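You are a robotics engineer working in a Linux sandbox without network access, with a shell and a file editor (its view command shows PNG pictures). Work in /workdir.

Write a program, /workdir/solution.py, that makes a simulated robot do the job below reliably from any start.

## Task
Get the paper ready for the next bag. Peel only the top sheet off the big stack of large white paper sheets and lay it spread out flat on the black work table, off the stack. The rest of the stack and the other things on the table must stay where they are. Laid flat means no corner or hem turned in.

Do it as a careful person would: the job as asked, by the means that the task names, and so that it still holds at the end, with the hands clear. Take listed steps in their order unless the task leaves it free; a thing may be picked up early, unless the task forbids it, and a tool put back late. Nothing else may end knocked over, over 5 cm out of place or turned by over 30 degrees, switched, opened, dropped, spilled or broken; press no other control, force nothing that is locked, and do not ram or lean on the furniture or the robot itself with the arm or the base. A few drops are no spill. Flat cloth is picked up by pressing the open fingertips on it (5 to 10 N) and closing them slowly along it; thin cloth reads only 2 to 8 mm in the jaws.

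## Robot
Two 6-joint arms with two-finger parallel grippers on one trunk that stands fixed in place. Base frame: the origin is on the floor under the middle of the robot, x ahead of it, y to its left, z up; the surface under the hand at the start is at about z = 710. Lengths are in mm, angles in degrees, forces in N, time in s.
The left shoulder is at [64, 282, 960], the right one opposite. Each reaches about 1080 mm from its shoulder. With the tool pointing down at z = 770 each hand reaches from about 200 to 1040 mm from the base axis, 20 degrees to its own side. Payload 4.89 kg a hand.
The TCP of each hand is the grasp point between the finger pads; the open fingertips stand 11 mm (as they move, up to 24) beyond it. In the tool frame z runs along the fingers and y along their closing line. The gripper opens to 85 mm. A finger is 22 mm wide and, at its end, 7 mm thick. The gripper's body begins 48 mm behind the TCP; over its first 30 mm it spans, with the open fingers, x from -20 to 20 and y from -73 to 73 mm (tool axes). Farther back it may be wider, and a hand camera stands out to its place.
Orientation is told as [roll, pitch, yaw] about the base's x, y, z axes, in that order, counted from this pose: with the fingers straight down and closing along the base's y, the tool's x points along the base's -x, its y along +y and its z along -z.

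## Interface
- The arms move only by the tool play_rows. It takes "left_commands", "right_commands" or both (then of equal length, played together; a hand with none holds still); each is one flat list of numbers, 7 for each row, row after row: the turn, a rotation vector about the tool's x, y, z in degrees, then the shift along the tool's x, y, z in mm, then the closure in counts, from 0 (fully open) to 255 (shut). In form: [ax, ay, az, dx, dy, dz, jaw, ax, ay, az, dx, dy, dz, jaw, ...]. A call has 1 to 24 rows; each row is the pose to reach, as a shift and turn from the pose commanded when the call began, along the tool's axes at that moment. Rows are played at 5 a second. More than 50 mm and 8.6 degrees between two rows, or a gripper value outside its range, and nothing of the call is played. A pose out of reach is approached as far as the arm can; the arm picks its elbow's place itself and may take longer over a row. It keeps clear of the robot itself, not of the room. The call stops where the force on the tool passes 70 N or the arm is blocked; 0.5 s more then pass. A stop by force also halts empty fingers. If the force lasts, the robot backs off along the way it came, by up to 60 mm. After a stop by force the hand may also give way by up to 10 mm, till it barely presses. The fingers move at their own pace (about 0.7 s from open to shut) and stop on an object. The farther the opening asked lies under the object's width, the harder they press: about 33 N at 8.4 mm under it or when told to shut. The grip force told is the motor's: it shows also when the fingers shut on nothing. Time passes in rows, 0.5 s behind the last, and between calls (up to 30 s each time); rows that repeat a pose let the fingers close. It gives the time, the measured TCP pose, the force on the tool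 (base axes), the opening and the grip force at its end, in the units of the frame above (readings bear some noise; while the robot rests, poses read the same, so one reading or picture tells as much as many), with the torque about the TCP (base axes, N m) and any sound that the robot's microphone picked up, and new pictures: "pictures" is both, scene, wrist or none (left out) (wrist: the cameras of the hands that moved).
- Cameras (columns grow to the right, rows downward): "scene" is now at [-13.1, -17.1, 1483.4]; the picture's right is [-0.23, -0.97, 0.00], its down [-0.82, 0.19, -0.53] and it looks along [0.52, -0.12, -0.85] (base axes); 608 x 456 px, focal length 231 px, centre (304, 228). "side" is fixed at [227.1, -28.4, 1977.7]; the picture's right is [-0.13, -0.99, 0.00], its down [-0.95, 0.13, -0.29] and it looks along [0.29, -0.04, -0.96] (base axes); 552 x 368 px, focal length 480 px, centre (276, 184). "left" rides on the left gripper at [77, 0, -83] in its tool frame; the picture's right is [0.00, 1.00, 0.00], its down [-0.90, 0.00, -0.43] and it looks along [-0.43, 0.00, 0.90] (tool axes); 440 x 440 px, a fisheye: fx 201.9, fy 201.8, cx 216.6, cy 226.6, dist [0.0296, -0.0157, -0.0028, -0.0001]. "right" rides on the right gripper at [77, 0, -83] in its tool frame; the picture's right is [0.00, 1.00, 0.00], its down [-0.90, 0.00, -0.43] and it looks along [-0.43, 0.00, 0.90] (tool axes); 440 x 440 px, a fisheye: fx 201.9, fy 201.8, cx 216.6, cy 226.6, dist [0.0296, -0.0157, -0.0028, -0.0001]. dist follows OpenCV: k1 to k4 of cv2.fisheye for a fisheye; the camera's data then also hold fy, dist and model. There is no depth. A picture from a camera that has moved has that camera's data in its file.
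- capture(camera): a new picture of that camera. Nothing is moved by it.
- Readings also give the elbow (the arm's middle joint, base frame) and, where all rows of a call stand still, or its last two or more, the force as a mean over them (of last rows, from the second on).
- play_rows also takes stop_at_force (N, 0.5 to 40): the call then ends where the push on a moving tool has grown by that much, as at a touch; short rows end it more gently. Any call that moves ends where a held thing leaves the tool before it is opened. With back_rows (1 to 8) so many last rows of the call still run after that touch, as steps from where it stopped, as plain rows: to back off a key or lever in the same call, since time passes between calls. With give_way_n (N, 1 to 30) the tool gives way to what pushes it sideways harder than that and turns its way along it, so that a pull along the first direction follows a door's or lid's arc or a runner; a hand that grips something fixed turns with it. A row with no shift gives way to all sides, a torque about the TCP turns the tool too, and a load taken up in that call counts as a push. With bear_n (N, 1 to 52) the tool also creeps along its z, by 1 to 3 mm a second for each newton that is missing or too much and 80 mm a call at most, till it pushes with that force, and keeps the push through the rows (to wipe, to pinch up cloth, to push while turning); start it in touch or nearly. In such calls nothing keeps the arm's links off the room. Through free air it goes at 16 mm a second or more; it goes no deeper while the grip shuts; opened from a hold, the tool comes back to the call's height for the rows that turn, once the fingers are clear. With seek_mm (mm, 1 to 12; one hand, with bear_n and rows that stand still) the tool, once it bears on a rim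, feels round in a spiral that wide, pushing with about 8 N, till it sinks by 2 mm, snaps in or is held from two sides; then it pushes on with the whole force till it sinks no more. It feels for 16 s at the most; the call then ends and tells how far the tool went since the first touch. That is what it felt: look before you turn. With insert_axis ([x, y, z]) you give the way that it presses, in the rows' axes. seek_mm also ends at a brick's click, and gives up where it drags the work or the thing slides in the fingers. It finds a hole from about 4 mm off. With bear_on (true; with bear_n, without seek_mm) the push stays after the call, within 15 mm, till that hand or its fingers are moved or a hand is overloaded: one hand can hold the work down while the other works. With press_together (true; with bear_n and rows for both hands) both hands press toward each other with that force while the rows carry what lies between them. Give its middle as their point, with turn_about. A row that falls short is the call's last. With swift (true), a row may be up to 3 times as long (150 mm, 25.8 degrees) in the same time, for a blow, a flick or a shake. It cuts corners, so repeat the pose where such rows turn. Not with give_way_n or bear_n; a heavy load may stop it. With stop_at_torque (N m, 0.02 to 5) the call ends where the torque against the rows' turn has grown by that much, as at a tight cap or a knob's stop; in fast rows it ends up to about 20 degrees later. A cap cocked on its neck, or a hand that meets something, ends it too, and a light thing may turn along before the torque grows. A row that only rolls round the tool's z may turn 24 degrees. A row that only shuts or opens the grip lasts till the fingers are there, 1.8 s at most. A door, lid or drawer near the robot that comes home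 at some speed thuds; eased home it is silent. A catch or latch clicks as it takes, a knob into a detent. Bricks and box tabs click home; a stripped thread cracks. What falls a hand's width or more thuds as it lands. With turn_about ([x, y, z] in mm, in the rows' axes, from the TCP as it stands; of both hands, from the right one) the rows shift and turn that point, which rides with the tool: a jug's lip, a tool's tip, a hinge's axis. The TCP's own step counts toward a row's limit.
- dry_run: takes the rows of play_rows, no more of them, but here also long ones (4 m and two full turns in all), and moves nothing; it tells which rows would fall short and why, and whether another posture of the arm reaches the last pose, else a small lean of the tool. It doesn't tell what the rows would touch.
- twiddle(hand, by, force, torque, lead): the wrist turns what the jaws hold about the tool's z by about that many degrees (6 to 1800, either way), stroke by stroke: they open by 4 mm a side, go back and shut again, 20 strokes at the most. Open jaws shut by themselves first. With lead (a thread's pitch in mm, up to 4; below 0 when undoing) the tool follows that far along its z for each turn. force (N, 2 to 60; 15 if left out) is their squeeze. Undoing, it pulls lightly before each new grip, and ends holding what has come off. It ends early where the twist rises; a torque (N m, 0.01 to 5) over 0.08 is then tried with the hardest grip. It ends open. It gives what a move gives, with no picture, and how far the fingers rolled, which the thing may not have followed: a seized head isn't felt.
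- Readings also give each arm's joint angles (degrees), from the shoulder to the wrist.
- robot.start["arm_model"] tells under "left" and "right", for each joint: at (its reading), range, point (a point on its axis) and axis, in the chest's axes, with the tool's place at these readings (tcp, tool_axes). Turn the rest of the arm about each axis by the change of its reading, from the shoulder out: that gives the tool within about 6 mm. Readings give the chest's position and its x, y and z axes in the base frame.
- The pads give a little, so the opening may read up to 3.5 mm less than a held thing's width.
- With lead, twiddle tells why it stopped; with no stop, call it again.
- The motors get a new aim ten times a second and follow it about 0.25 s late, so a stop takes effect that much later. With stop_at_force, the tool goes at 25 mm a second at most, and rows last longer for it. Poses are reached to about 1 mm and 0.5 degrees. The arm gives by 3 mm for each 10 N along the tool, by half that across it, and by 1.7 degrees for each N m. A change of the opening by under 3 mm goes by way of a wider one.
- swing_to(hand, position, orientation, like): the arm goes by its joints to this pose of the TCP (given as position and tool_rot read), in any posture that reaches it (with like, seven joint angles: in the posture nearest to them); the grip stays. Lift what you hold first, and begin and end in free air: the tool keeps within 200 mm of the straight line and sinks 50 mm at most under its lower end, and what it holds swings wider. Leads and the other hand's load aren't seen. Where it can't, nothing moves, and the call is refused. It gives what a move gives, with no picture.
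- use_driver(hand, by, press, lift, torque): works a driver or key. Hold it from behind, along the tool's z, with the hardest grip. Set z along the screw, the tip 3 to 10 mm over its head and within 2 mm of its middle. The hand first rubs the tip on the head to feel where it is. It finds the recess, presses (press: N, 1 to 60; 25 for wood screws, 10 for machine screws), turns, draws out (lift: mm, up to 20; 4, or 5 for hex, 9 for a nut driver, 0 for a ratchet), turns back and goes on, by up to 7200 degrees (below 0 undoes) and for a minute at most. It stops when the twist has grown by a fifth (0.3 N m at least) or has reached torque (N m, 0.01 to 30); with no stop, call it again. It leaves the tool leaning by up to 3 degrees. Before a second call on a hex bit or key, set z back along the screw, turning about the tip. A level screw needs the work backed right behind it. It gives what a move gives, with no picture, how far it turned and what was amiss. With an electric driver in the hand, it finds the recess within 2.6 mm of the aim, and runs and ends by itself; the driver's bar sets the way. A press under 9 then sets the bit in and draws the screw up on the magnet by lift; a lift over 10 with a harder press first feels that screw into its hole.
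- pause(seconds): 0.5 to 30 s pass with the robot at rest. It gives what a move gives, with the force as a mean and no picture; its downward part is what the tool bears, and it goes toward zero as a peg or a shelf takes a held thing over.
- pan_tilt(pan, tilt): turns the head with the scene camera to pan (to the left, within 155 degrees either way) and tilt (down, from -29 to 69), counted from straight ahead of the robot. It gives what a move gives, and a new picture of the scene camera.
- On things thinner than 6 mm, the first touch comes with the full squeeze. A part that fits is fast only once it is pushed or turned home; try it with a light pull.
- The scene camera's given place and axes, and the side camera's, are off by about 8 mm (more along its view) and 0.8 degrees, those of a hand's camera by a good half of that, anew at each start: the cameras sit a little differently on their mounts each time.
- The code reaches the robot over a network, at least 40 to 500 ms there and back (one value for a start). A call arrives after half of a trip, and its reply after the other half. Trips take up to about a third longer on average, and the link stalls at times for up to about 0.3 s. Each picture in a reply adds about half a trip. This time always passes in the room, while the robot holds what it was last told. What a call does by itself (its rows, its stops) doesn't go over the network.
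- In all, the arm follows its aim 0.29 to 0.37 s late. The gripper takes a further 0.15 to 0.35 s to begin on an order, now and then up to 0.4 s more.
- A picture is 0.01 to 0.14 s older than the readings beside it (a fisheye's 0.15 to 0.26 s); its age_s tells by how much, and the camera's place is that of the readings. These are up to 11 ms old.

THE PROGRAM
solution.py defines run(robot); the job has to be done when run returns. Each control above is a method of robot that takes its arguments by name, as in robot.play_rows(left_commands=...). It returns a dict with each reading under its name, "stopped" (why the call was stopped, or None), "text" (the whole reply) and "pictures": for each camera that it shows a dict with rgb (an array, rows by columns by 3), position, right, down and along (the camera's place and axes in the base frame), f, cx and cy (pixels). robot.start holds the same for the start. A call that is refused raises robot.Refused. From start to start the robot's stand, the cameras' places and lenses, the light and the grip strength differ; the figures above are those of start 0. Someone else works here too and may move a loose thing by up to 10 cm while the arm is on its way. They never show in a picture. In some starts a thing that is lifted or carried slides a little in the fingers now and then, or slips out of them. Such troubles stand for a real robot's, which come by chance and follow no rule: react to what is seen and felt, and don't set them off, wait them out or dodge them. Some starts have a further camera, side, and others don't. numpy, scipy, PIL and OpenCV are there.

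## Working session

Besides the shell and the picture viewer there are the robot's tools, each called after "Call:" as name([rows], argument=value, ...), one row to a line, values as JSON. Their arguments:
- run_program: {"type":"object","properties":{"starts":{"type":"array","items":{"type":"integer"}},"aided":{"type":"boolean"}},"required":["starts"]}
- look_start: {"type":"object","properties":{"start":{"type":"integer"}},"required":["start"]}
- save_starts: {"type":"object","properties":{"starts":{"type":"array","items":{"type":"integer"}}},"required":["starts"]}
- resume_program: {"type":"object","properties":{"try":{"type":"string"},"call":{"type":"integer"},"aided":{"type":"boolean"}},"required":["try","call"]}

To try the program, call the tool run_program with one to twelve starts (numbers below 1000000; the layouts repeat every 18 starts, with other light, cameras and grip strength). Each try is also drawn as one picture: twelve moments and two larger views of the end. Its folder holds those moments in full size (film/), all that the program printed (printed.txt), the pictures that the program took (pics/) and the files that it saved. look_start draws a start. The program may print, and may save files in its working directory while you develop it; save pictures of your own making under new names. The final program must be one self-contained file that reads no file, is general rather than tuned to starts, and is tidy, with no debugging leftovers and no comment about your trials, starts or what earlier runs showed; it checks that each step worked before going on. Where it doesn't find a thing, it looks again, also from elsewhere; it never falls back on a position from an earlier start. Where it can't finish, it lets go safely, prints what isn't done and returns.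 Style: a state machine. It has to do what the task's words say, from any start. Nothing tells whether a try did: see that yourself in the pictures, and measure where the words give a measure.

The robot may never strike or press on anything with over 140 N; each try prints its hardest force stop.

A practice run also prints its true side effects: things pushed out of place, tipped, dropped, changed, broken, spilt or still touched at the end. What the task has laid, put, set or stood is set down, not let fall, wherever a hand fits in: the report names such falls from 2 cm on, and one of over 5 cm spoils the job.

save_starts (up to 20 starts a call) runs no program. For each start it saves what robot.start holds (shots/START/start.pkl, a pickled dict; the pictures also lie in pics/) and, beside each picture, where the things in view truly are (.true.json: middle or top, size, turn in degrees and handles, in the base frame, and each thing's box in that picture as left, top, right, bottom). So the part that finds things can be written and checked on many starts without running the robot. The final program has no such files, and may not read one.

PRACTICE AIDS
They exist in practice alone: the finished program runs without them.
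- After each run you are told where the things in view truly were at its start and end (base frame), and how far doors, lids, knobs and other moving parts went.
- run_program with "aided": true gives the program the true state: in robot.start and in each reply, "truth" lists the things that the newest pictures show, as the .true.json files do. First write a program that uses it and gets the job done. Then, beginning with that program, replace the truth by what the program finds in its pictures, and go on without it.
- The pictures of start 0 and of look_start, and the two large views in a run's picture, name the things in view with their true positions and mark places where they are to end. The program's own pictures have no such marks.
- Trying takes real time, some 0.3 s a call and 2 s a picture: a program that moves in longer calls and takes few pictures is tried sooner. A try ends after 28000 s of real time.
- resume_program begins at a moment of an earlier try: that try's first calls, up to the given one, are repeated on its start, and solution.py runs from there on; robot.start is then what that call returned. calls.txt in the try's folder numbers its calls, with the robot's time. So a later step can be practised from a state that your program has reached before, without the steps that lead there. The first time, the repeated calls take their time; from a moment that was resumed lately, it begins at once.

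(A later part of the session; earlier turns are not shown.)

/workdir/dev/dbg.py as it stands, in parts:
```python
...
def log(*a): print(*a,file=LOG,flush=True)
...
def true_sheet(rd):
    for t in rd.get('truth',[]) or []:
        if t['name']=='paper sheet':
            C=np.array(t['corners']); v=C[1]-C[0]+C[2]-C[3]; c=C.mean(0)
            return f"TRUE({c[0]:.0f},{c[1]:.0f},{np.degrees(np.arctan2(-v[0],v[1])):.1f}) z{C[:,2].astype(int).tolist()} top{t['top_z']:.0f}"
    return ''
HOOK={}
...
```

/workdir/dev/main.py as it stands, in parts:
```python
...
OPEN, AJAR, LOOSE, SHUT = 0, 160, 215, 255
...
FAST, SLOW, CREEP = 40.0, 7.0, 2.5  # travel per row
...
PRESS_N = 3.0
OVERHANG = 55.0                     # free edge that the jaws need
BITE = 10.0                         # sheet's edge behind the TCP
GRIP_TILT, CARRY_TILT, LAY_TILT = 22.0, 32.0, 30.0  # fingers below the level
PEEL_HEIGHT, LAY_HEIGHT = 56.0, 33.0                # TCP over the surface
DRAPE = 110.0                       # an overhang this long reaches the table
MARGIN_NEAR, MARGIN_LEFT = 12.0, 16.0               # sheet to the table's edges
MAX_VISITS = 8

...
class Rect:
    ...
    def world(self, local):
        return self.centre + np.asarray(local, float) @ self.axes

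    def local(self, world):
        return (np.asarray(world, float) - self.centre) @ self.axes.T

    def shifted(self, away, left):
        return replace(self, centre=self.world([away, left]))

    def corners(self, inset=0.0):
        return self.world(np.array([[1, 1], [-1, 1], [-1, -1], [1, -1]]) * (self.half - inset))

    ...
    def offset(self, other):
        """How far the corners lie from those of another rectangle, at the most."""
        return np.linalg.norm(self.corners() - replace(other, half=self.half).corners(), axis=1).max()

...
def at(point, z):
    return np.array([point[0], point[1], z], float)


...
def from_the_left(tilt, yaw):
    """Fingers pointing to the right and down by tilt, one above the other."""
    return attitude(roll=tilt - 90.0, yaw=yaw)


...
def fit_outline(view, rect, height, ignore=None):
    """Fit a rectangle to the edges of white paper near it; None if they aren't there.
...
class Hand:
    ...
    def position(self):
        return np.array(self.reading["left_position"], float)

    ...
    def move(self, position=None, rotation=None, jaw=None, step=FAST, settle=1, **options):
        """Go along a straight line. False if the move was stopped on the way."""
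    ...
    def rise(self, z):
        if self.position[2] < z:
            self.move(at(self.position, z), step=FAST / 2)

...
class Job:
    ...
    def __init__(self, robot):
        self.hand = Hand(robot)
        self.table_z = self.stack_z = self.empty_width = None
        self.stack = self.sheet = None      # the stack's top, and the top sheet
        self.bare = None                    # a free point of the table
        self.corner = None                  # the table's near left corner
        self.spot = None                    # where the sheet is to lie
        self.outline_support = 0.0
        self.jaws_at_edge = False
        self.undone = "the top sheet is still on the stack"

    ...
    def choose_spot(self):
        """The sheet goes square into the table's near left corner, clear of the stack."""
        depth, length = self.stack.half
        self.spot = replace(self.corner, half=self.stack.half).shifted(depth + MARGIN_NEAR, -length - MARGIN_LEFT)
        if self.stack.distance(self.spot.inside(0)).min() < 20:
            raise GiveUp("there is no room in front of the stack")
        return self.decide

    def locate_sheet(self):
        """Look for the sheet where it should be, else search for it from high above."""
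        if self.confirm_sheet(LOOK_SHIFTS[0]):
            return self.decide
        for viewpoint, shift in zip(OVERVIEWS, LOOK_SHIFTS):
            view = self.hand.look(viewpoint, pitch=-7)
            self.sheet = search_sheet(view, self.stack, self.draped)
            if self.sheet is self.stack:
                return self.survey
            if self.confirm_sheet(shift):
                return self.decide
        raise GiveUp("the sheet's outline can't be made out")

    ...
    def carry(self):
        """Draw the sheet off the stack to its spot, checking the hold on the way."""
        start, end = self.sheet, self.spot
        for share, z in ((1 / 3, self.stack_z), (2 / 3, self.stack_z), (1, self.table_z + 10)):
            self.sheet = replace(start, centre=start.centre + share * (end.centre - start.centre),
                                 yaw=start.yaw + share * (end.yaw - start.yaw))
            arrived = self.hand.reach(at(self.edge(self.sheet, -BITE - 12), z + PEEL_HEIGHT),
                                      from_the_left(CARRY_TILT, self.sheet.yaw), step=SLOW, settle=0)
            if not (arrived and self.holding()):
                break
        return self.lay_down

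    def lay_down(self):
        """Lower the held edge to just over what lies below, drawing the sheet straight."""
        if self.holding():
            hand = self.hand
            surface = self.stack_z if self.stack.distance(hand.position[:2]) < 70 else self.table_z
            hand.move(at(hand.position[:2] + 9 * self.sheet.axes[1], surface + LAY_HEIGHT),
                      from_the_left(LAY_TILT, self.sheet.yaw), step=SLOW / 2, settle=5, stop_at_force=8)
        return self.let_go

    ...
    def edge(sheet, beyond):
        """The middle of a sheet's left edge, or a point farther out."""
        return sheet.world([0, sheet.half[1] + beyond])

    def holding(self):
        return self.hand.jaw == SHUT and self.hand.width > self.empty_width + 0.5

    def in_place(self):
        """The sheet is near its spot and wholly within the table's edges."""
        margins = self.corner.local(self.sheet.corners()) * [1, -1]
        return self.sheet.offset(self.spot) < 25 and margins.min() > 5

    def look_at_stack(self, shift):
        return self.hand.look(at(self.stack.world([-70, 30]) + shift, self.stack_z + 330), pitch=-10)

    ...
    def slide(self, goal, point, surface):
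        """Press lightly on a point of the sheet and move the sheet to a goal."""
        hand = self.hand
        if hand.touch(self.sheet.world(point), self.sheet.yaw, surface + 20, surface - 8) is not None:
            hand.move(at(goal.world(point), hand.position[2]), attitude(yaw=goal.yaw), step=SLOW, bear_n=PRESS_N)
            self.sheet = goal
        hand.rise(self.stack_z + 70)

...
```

View /workdir/v1.png

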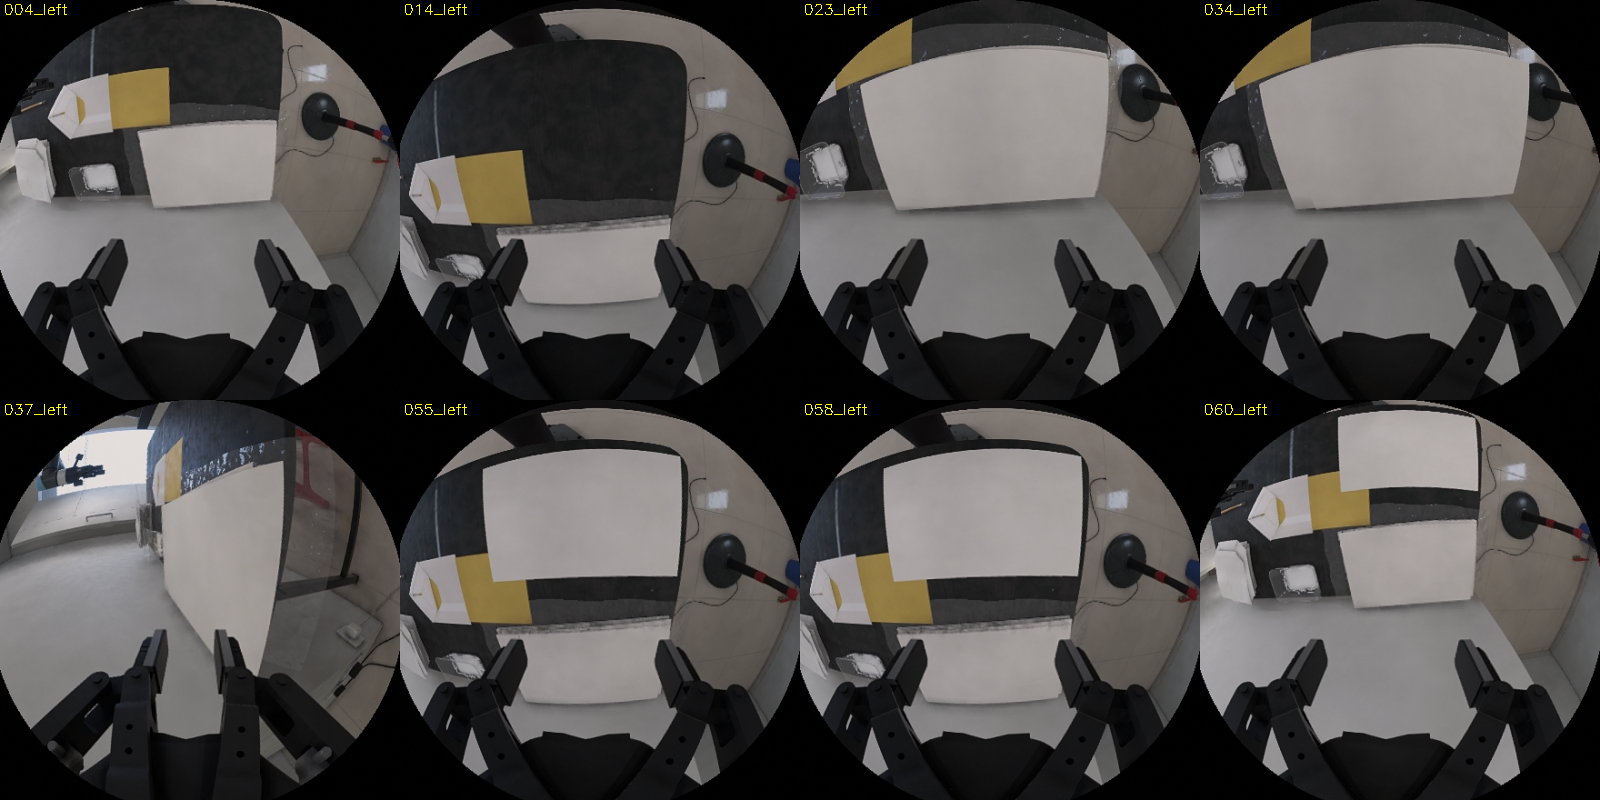

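```bash
cd /workdir/dev; python3 - <<'E'
s=open('main.py').read()
def rep(a,b):
    global s
    assert s.count(a)==1,(a,s.count(a)); s=s.replace(a,b)
rep("OVERHANG = 55.0 ","OVERHANG = 60.0 ")
rep("""MARGIN_NEAR, MARGIN_LEFT = 12.0, 16.0               # sheet to the table's edges
""","""TRAIL = 1.5                         # angle by which a drawn sheet lags the hand
MARGINS = np.array([19.0, 35.0])    # to the table's near and left edge; its corner is round
""")
rep(""".shifted(depth + MARGIN_NEAR, -length - MARGIN_LEFT)""",""".shifted(depth, -length)""")
rep("""        depth, length = self.stack.half
        self.spot =""","""        depth, length = self.stack.half + MARGINS
        self.spot =""")
rep("""        margins = self.corner.local(self.sheet.corners()) * [1, -1]
        return self.sheet.offset(self.spot) < 25 and margins.min() > 5""","""        margins = self.corner.local(self.sheet.corners()) * [1, -1]
        return self.sheet.offset(self.spot) < 25 and (margins > MARGINS - 10).all()""")
rep("""        start, end = self.sheet, self.spot
""","""        start, end = self.sheet, self.spot
""")
rep("""            arrived = self.hand.reach(at(self.edge(self.sheet, -BITE - 12), z + PEEL_HEIGHT),
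                                      from_the_left(CARRY_TILT, self.sheet.yaw), step=SLOW, settle=0)""",
"""            arrived = self.hand.reach(at(self.edge(self.sheet, -BITE - 15), z + PEEL_HEIGHT),
                                      from_the_left(CARRY_TILT, self.sheet.yaw - TRAIL), step=SLOW, settle=0)""")
rep("from_the_left(LAY_TILT, self.sheet.yaw), step","from_the_left(LAY_TILT, self.sheet.yaw - TRAIL), step")
rep("""        return self.hand.jaw == SHUT and self.hand.width > self.empty_width + 0.5""","""        \"\"\"The shut jaws are kept apart, and by no more than one sheet.\"\"\"
        return self.hand.jaw == SHUT and 0.45 < self.hand.width - self.empty_width < 4""")
rep("self.stack.world([-70, 30])","self.stack.world([-70, 140])")
rep("""            if self.sheet is self.stack:
                return self.survey
""","""            if self.sheet is self.stack:
                return self.decide if fit_outline(view, self.stack, self.stack_z) else self.survey
""")
rep("        self.outline_support = 0.0\n","")
open('main.py','w').write(s)
E
cat > faults.py <<'E'

# ---- injected faults, chosen by the start's hand position
def slip_after(dist):
    def hook(job):
        h=job.hand; x0=h.position[0]; real=h.reach
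        def reach(p,R=None,jaw=None,**k):
            if x0-p[0]<dist: return real(p,R,jaw,**k)
            f=(h.position[0]-(x0-dist))/(h.position[0]-p[0])
            real(h.position+f*(p-h.position),R,jaw,**k)
            h.move(jaw=LOOSE); h.move(h.position+[0,50,0],step=20); h.move(jaw=SHUT,settle=3)
            del h.reach; log('   INJECTED slip',dist,true_sheet(h.reading))
            return False
        h.reach=reach
    return hook
def shove(du,dv,dyaw,point=(0,0)):
    def hook(job):
        keep=job.sheet; z=job.stack_z; job.stack_z=746.5
        job.sheet=job.sheet or job.stack
        job.slide(replace(job.sheet.shifted(du,dv),yaw=job.sheet.yaw+dyaw),list(point),746.5)
        job.sheet=keep; job.stack_z=z; job.hand.rise(1000); log('   INJECTED shove',du,dv,dyaw,true_sheet(job.hand.reading))
    return hook
_run=run
def run(robot):
    HOOK.update(FAULTS.get(int(robot.start['left_position'][0]),{}))
    _run(robot)
E
cat > f1.py <<'E'
FAULTS={652:{'carry':slip_after(10)},657:{'carry':slip_after(100)},540:{'carry':slip_after(155)},693:{'carry':slip_after(190)},669:{'carry':slip_after(300)},
728:{'measure_stack':shove(-70,-60,8,(30,0))},602:{'grip_edge':shove(-40,30,0)},548:{'free_edge':shove(0,-90,-6)}}
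E
cat main.py dbg.py faults.py f1.py > ../solution.py
```

```text
(no output)
```

Call:
run_program(starts=[0,1,2,3,4,5,6,7], aided=true)

```text
start 0: the program ran to its end; ended at 136 s after 63 calls; force stops 0; side effects: none; picture: runs/007_start0/film.png
truly, at the start (base frame, mm): paper sheet middle [848.0, 258.0, 747.0]; black work table top [609.0, -100.0, 710.0], turned -90.0 degrees; unfinished paper bag middle [598.0, -235.0, 712.0]; clear plastic wrap middle [742.0, 261.0, 707.0]; wad of paper middle [841.0, 263.0, 737.0], turned -84.0 degrees; wad of paper middle [847.0, 257.0, 743.0], turned -85.0 degrees; wad of paper middle [844.0, 257.0, 730.0], turned -85.0 degrees; wad of paper middle [839.0, 262.0, 723.0], turned -84.0 degrees; wrapped wad of paper middle [842.0, 244.0, 714.0], turned -85.0 degrees; paper bag middle [772.0, -498.0, 790.0]; yellow card former middle [598.0, -108.0, 711.0], turned 0.0 degrees; paper bag middle [828.0, -507.0, 786.0], turned 83.0 degrees; paper bag middle [817.0, -505.0, 769.0], turned 81.0 degrees; paper bag middle [808.0, -528.0, 793.0]; paper bag middle [825.0, -513.0, 780.0], turned 84.0 degrees; paper bag middle [829.0, -512.0, 774.0], turned 83.0 degrees
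truly, at the end (base frame, mm): paper sheet middle [415.0, 230.0, 710.0]; black work table top [609.0, -100.0, 710.0], turned -90.0 degrees; unfinished paper bag middle [598.0, -235.0, 712.0]; paper bag middle [772.0, -498.0, 790.0]; yellow card former middle [598.0, -108.0, 711.0], turned 0.0 degrees; paper bag middle [828.0, -507.0, 786.0], turned 83.0 degrees; paper bag middle [817.0, -505.0, 769.0], turned 81.0 degrees; paper bag middle [808.0, -528.0, 793.0]; paper bag middle [829.0, -512.0, 774.0], turned 83.0 degrees; clear paste tub middle [884.0, -188.0, 745.0], turned -88.0 degrees; bamboo paste brush middle [518.0, -535.0, 715.0], turned 88.0 degrees; paper bag middle [814.0, -527.0, 746.0], turned 86.0 degrees; paper bag middle [812.0, -530.0, 741.0], turned 85.0 degrees; paper bag middle [810.0, -529.0, 735.0], turned 84.0 degrees; paper bag middle [808.0, -532.0, 730.0], turned 84.0 degrees; paper bag middle [810.0, -544.0, 724.0], turned 87.0 degrees
Done: the top sheet lies flat on the table, off the stack.

start 1: the program ran to its end; ended at 156 s after 75 calls; force stops 0; side effects: none; picture: runs/007_start1/film.png
truly, at the start (base frame, mm): paper sheet middle [898.0, 158.0, 747.0]; black work table top [659.0, -200.0, 710.0], turned -90.0 degrees; unfinished paper bag middle [648.0, -335.0, 712.0]; clear plastic wrap middle [792.0, 161.0, 707.0]; yellow card former middle [648.0, -207.0, 711.0], turned 0.0 degrees; wad of paper middle [897.0, 157.0, 743.0], turned -85.0 degrees; wad of paper middle [891.0, 163.0, 737.0], turned -84.0 degrees; wad of paper middle [894.0, 157.0, 730.0], turned -85.0 degrees; wad of paper middle [889.0, 162.0, 723.0], turned -84.0 degrees; paper bag middle [822.0, -598.0, 790.0]; wrapped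 wad of paper middle [891.0, 144.0, 714.0], turned -85.0 degrees; clear paste tub middle [934.0, -288.0, 745.0], turned -88.0 degrees; paper bag middle [878.0, -607.0, 786.0], turned 83.0 degrees; paper bag middle [867.0, -605.0, 769.0], turned 81.0 degrees; paper bag middle [858.0, -628.0, 793.0]; paper bag middle [875.0, -613.0, 780.0], turned 84.0 degrees
truly, at the end (base frame, mm): paper sheet middle [464.0, 128.0, 710.0]; black work table top [659.0, -200.0, 710.0], turned -90.0 degrees; unfinished paper bag middle [648.0, -335.0, 712.0]; yellow card former middle [648.0, -207.0, 711.0], turned 0.0 degrees; paper bag middle [822.0, -598.0, 790.0]; clear paste tub middle [934.0, -288.0, 745.0], turned -88.0 degrees; paper bag middle [878.0, -607.0, 786.0], turned 83.0 degrees; paper bag middle [867.0, -605.0, 769.0], turned 81.0 degrees; paper bag middle [858.0, -628.0, 793.0]; paper bag middle [879.0, -612.0, 774.0], turned 83.0 degrees; paper bag middle [864.0, -627.0, 746.0], turned 86.0 degrees; paper bag middle [862.0, -630.0, 741.0], turned 85.0 degrees; paper bag middle [860.0, -629.0, 735.0], turned 84.0 degrees; bamboo paste brush middle [568.0, -635.0, 715.0], turned 88.0 degrees; paper bag middle [858.0, -632.0, 730.0], turned 84.0 degrees; paper bag middle [860.0, -643.0, 724.0], turned 87.0 degrees
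Done: the top sheet lies flat on the table, off the stack.

start 2: the program ran to its end; ended at 119 s after 58 calls; force stops 0; side effects: none; picture: runs/007_start2/film.png
truly, at the start (base frame, mm): paper sheet middle [848.0, 208.0, 747.0]; black work table top [609.0, -150.0, 710.0], turned -90.0 degrees; unfinished paper bag middle [598.0, -285.0, 712.0]; clear plastic wrap middle [742.0, 211.0, 707.0]; yellow card former middle [598.0, -158.0, 711.0], turned 0.0 degrees; wad of paper middle [847.0, 207.0, 743.0], turned -85.0 degrees; wad of paper middle [841.0, 213.0, 737.0], turned -84.0 degrees; paper bag middle [772.0, -548.0, 790.0]; wad of paper middle [844.0, 207.0, 730.0], turned -85.0 degrees; wad of paper middle [839.0, 212.0, 723.0], turned -84.0 degrees; clear paste tub middle [884.0, -238.0, 745.0], turned -88.0 degrees; wrapped wad of paper middle [842.0, 194.0, 714.0], turned -85.0 degrees; paper bag middle [828.0, -557.0, 786.0], turned 83.0 degrees; paper bag middle [817.0, -555.0, 769.0], turned 81.0 degrees; paper bag middle [808.0, -578.0, 793.0]; paper bag middle [825.0, -563.0, 780.0], turned 84.0 degrees
truly, at the end (base frame, mm): paper sheet middle [420.0, 179.0, 710.0]; black work table top [609.0, -150.0, 710.0], turned -90.0 degrees; unfinished paper bag middle [598.0, -285.0, 712.0]; yellow card former middle [598.0, -158.0, 711.0], turned 0.0 degrees; paper bag middle [772.0, -548.0, 790.0]; clear paste tub middle [884.0, -238.0, 745.0], turned -88.0 degrees; paper bag middle [828.0, -557.0, 786.0], turned 83.0 degrees; paper bag middle [817.0, -555.0, 769.0], turned 81.0 degrees; paper bag middle [808.0, -578.0, 793.0]; paper bag middle [829.0, -562.0, 774.0], turned 83.0 degrees
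Done: the top sheet lies flat on the table, off the stack.

start 3: the program ran to its end; ended at 123 s after 58 calls; force stops 0; side effects: none; picture: runs/007_start3/film.png
truly, at the start (base frame, mm): paper sheet middle [848.0, 258.0, 747.0]; black work table top [609.0, -100.0, 710.0], turned -90.0 degrees; unfinished paper bag middle [598.0, -235.0, 712.0]; clear plastic wrap middle [742.0, 261.0, 707.0]; wad of paper middle [841.0, 263.0, 737.0], turned -84.0 degrees; wad of paper middle [847.0, 257.0, 743.0], turned -85.0 degrees; wad of paper middle [844.0, 257.0, 730.0], turned -85.0 degrees; wad of paper middle [839.0, 262.0, 723.0], turned -84.0 degrees; yellow card former middle [598.0, -108.0, 711.0], turned 0.0 degrees; paper bag middle [772.0, -498.0, 790.0]; wrapped wad of paper middle [842.0, 244.0, 714.0], turned -85.0 degrees; bamboo paste brush middle [518.0, -535.0, 715.0], turned 88.0 degrees; paper bag middle [828.0, -507.0, 786.0], turned 83.0 degrees; paper bag middle [817.0, -505.0, 769.0], turned 81.0 degrees; paper bag middle [808.0, -528.0, 793.0]; paper bag middle [829.0, -512.0, 774.0], turned 83.0 degrees
truly, at the end (base frame, mm): paper sheet middle [409.0, 226.0, 710.0]; black work table top [609.0, -100.0, 710.0], turned -90.0 degrees; unfinished paper bag middle [598.0, -235.0, 712.0]; yellow card former middle [598.0, -108.0, 711.0], turned 0.0 degrees; paper bag middle [772.0, -498.0, 790.0]; bamboo paste brush middle [518.0, -535.0, 715.0], turned 88.0 degrees; paper bag middle [828.0, -507.0, 786.0], turned 83.0 degrees; paper bag middle [817.0, -505.0, 769.0], turned 81.0 degrees; paper bag middle [808.0, -528.0, 793.0]; paper bag middle [829.0, -512.0, 774.0], turned 83.0 degrees; clear paste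 tub middle [884.0, -188.0, 745.0], turned -88.0 degrees; paper bag middle [814.0, -527.0, 746.0], turned 86.0 degrees; paper bag middle [812.0, -530.0, 741.0], turned 85.0 degrees; paper bag middle [810.0, -529.0, 735.0], turned 84.0 degrees; paper bag middle [808.0, -532.0, 730.0], turned 84.0 degrees; paper bag middle [810.0, -544.0, 724.0], turned 87.0 degrees
Done: the top sheet lies flat on the table, off the stack.

start 4: the program ran to its end; ended at 120 s after 58 calls; force stops 0; side effects: none; picture: runs/007_start4/film.png
truly, at the start (base frame, mm): paper sheet middle [898.0, 158.0, 747.0]; black work table top [659.0, -200.0, 710.0], turned -90.0 degrees; clear plastic wrap middle [792.0, 161.0, 707.0]; unfinished paper bag middle [648.0, -335.0, 712.0]; wad of paper middle [891.0, 163.0, 737.0], turned -84.0 degrees; paper bag middle [822.0, -598.0, 790.0]; wad of paper middle [897.0, 157.0, 743.0], turned -85.0 degrees; wad of paper middle [894.0, 157.0, 730.0], turned -85.0 degrees; wad of paper middle [889.0, 162.0, 723.0], turned -84.0 degrees; wrapped wad of paper middle [892.0, 144.0, 714.0], turned -85.0 degrees; paper bag middle [878.0, -607.0, 786.0], turned 83.0 degrees; paper bag middle [858.0, -628.0, 793.0]; paper bag middle [867.0, -605.0, 769.0], turned 81.0 degrees; paper bag middle [875.0, -613.0, 780.0], turned 84.0 degrees; yellow card former middle [648.0, -208.0, 711.0], turned 0.0 degrees; paper bag middle [879.0, -612.0, 774.0], turned 83.0 degrees
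truly, at the end (base frame, mm): paper sheet middle [457.0, 127.0, 710.0]; black work table top [659.0, -200.0, 710.0], turned -90.0 degrees; unfinished paper bag middle [648.0, -335.0, 712.0]; paper bag middle [822.0, -598.0, 790.0]; paper bag middle [878.0, -607.0, 786.0], turned 83.0 degrees; paper bag middle [858.0, -628.0, 793.0]; paper bag middle [867.0, -605.0, 769.0], turned 81.0 degrees; yellow card former middle [648.0, -208.0, 711.0], turned 0.0 degrees; paper bag middle [879.0, -612.0, 774.0], turned 83.0 degrees; clear paste tub middle [934.0, -288.0, 745.0], turned -88.0 degrees; paper bag middle [864.0, -627.0, 746.0], turned 86.0 degrees; paper bag middle [862.0, -630.0, 741.0], turned 85.0 degrees; paper bag middle [860.0, -629.0, 735.0], turned 84.0 degrees; paper bag middle [858.0, -632.0, 730.0], turned 84.0 degrees; bamboo paste brush middle [568.0, -635.0, 715.0], turned 88.0 degrees; paper bag middle [860.0, -644.0, 724.0], turned 87.0 degrees
Done: the top sheet lies flat on the table, off the stack.

start 5: the program ran to its end; ended at 151 s after 71 calls; force stops 0; side effects: none; picture: runs/007_start5/film.png
truly, at the start (base frame, mm): paper sheet middle [848.0, 208.0, 747.0]; black work table top [609.0, -150.0, 710.0], turned -90.0 degrees; wad of paper middle [847.0, 207.0, 743.0], turned -85.0 degrees; wad of paper middle [841.0, 213.0, 737.0], turned -84.0 degrees; clear plastic wrap middle [742.0, 211.0, 707.0]; wad of paper middle [844.0, 207.0, 730.0], turned -85.0 degrees; wad of paper middle [839.0, 212.0, 723.0], turned -84.0 degrees; wrapped wad of paper middle [842.0, 194.0, 714.0], turned -85.0 degrees; unfinished paper bag middle [598.0, -285.0, 712.0]; paper bag middle [772.0, -548.0, 790.0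]; clear paste tub middle [884.0, -238.0, 745.0], turned -88.0 degrees; yellow card former middle [598.0, -158.0, 711.0], turned 0.0 degrees; paper bag middle [828.0, -557.0, 786.0], turned 83.0 degrees; paper bag middle [817.0, -555.0, 769.0], turned 81.0 degrees; paper bag middle [808.0, -578.0, 793.0]; paper bag middle [820.0, -567.0, 758.0], turned 82.0 degrees
truly, at the end (base frame, mm): paper sheet middle [419.0, 180.0, 710.0]; black work table top [609.0, -150.0, 710.0], turned -90.0 degrees; unfinished paper bag middle [598.0, -285.0, 712.0]; paper bag middle [772.0, -548.0, 790.0]; clear paste tub middle [884.0, -238.0, 745.0], turned -88.0 degrees; yellow card former middle [598.0, -158.0, 711.0], turned 0.0 degrees; paper bag middle [828.0, -557.0, 786.0], turned 83.0 degrees; paper bag middle [817.0, -555.0, 769.0], turned 81.0 degrees; paper bag middle [808.0, -578.0, 793.0]; paper bag middle [829.0, -562.0, 774.0], turned 83.0 degrees; paper bag middle [814.0, -577.0, 746.0], turned 86.0 degrees; paper bag middle [812.0, -580.0, 741.0], turned 85.0 degrees; paper bag middle [810.0, -579.0, 735.0], turned 84.0 degrees; paper bag middle [808.0, -582.0, 730.0], turned 84.0 degrees; paper bag middle [803.0, -597.0, 718.0], turned 86.0 degrees; bamboo paste brush middle [518.0, -585.0, 715.0], turned 88.0 degrees
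Done: the top sheet lies flat on the table, off the stack.

start 6: the program ran to its end; ended at 158 s after 68 calls; force stops 0; side effects: none; picture: runs/007_start6/film.png
truly, at the start (base frame, mm): paper sheet middle [848.0, 258.0, 747.0]; black work table top [609.0, -100.0, 710.0], turned -90.0 degrees; unfinished paper bag middle [598.0, -235.0, 712.0]; clear plastic wrap middle [742.0, 261.0, 707.0]; clear paste tub middle [884.0, -188.0, 745.0], turned -88.0 degrees; yellow card former middle [598.0, -108.0, 711.0], turned 0.0 degrees; paper bag middle [772.0, -498.0, 790.0]; wad of paper middle [847.0, 257.0, 743.0], turned -85.0 degrees; wad of paper middle [841.0, 263.0, 737.0], turned -84.0 degrees; wad of paper middle [844.0, 257.0, 730.0], turned -85.0 degrees; wad of paper middle [839.0, 262.0, 723.0], turned -84.0 degrees; wrapped wad of paper middle [842.0, 244.0, 714.0], turned -85.0 degrees; paper bag middle [828.0, -507.0, 786.0], turned 83.0 degrees; paper bag middle [817.0, -505.0, 769.0], turned 81.0 degrees; paper bag middle [825.0, -513.0, 780.0], turned 84.0 degrees; paper bag middle [808.0, -528.0, 793.0]
truly, at the end (base frame, mm): paper sheet middle [412.0, 234.0, 710.0]; black work table top [609.0, -100.0, 710.0], turned -90.0 degrees; unfinished paper bag middle [598.0, -235.0, 712.0]; clear paste tub middle [884.0, -188.0, 745.0], turned -88.0 degrees; yellow card former middle [598.0, -108.0, 711.0], turned 0.0 degrees; paper bag middle [772.0, -498.0, 790.0]; paper bag middle [828.0, -507.0, 786.0], turned 83.0 degrees; paper bag middle [817.0, -505.0, 769.0], turned 81.0 degrees; paper bag middle [808.0, -528.0, 793.0]; paper bag middle [829.0, -512.0, 774.0], turned 83.0 degrees; paper bag middle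 [814.0, -527.0, 746.0], turned 86.0 degrees; paper bag middle [821.0, -529.0, 752.0], turned 86.0 degrees; paper bag middle [812.0, -530.0, 741.0], turned 85.0 degrees; paper bag middle [810.0, -529.0, 735.0], turned 84.0 degrees; paper bag middle [808.0, -532.0, 730.0], turned 84.0 degrees; paper bag middle [810.0, -544.0, 724.0], turned 87.0 degrees
Done: the top sheet lies flat on the table, off the stack.

start 7: the program ran to its end; ended at 114 s after 51 calls; force stops 1, the hardest at 70 N; side effects: none; picture: runs/007_start7/film.png
truly, at the start (base frame, mm): paper sheet middle [898.0, 158.0, 747.0]; black work table top [659.0, -200.0, 710.0], turned -90.0 degrees; unfinished paper bag middle [648.0, -335.0, 712.0]; yellow card former middle [648.0, -207.0, 711.0], turned 0.0 degrees; paper bag middle [822.0, -598.0, 790.0]; clear paste tub middle [934.0, -288.0, 745.0], turned -88.0 degrees; paper bag middle [878.0, -607.0, 786.0], turned 83.0 degrees; paper bag middle [867.0, -605.0, 769.0], turned 81.0 degrees; paper bag middle [875.0, -613.0, 780.0], turned 84.0 degrees; paper bag middle [858.0, -628.0, 793.0]; paper bag middle [879.0, -612.0, 774.0], turned 83.0 degrees; paper bag middle [865.0, -615.0, 763.0], turned 83.0 degrees; paper bag middle [870.0, -617.0, 758.0], turned 82.0 degrees; paper bag middle [864.0, -627.0, 746.0], turned 86.0 degrees; paper bag middle [871.0, -629.0, 752.0], turned 86.0 degrees; paper bag middle [862.0, -630.0, 741.0], turned 85.0 degrees
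truly, at the end (base frame, mm): paper sheet middle [463.0, 130.0, 710.0]; black work table top [659.0, -200.0, 710.0], turned -90.0 degrees; unfinished paper bag middle [648.0, -335.0, 712.0]; yellow card former middle [648.0, -207.0, 711.0], turned 0.0 degrees; paper bag middle [822.0, -598.0, 790.0]; clear paste tub middle [934.0, -288.0, 745.0], turned -88.0 degrees; paper bag middle [878.0, -607.0, 786.0], turned 83.0 degrees; paper bag middle [867.0, -605.0, 769.0], turned 81.0 degrees; paper bag middle [858.0, -628.0, 793.0]; paper bag middle [879.0, -612.0, 774.0], turned 83.0 degrees; paper bag middle [864.0, -627.0, 746.0], turned 86.0 degrees; paper bag middle [862.0, -630.0, 741.0], turned 85.0 degrees; paper bag middle [860.0, -629.0, 735.0], turned 84.0 degrees; paper bag middle [858.0, -632.0, 730.0], turned 84.0 degrees; paper bag middle [860.0, -643.0, 724.0], turned 87.0 degrees; bamboo paste brush middle [568.0, -635.0, 715.0], turned 88.0 degrees
Done: the top sheet lies flat on the table, off the stack.
```

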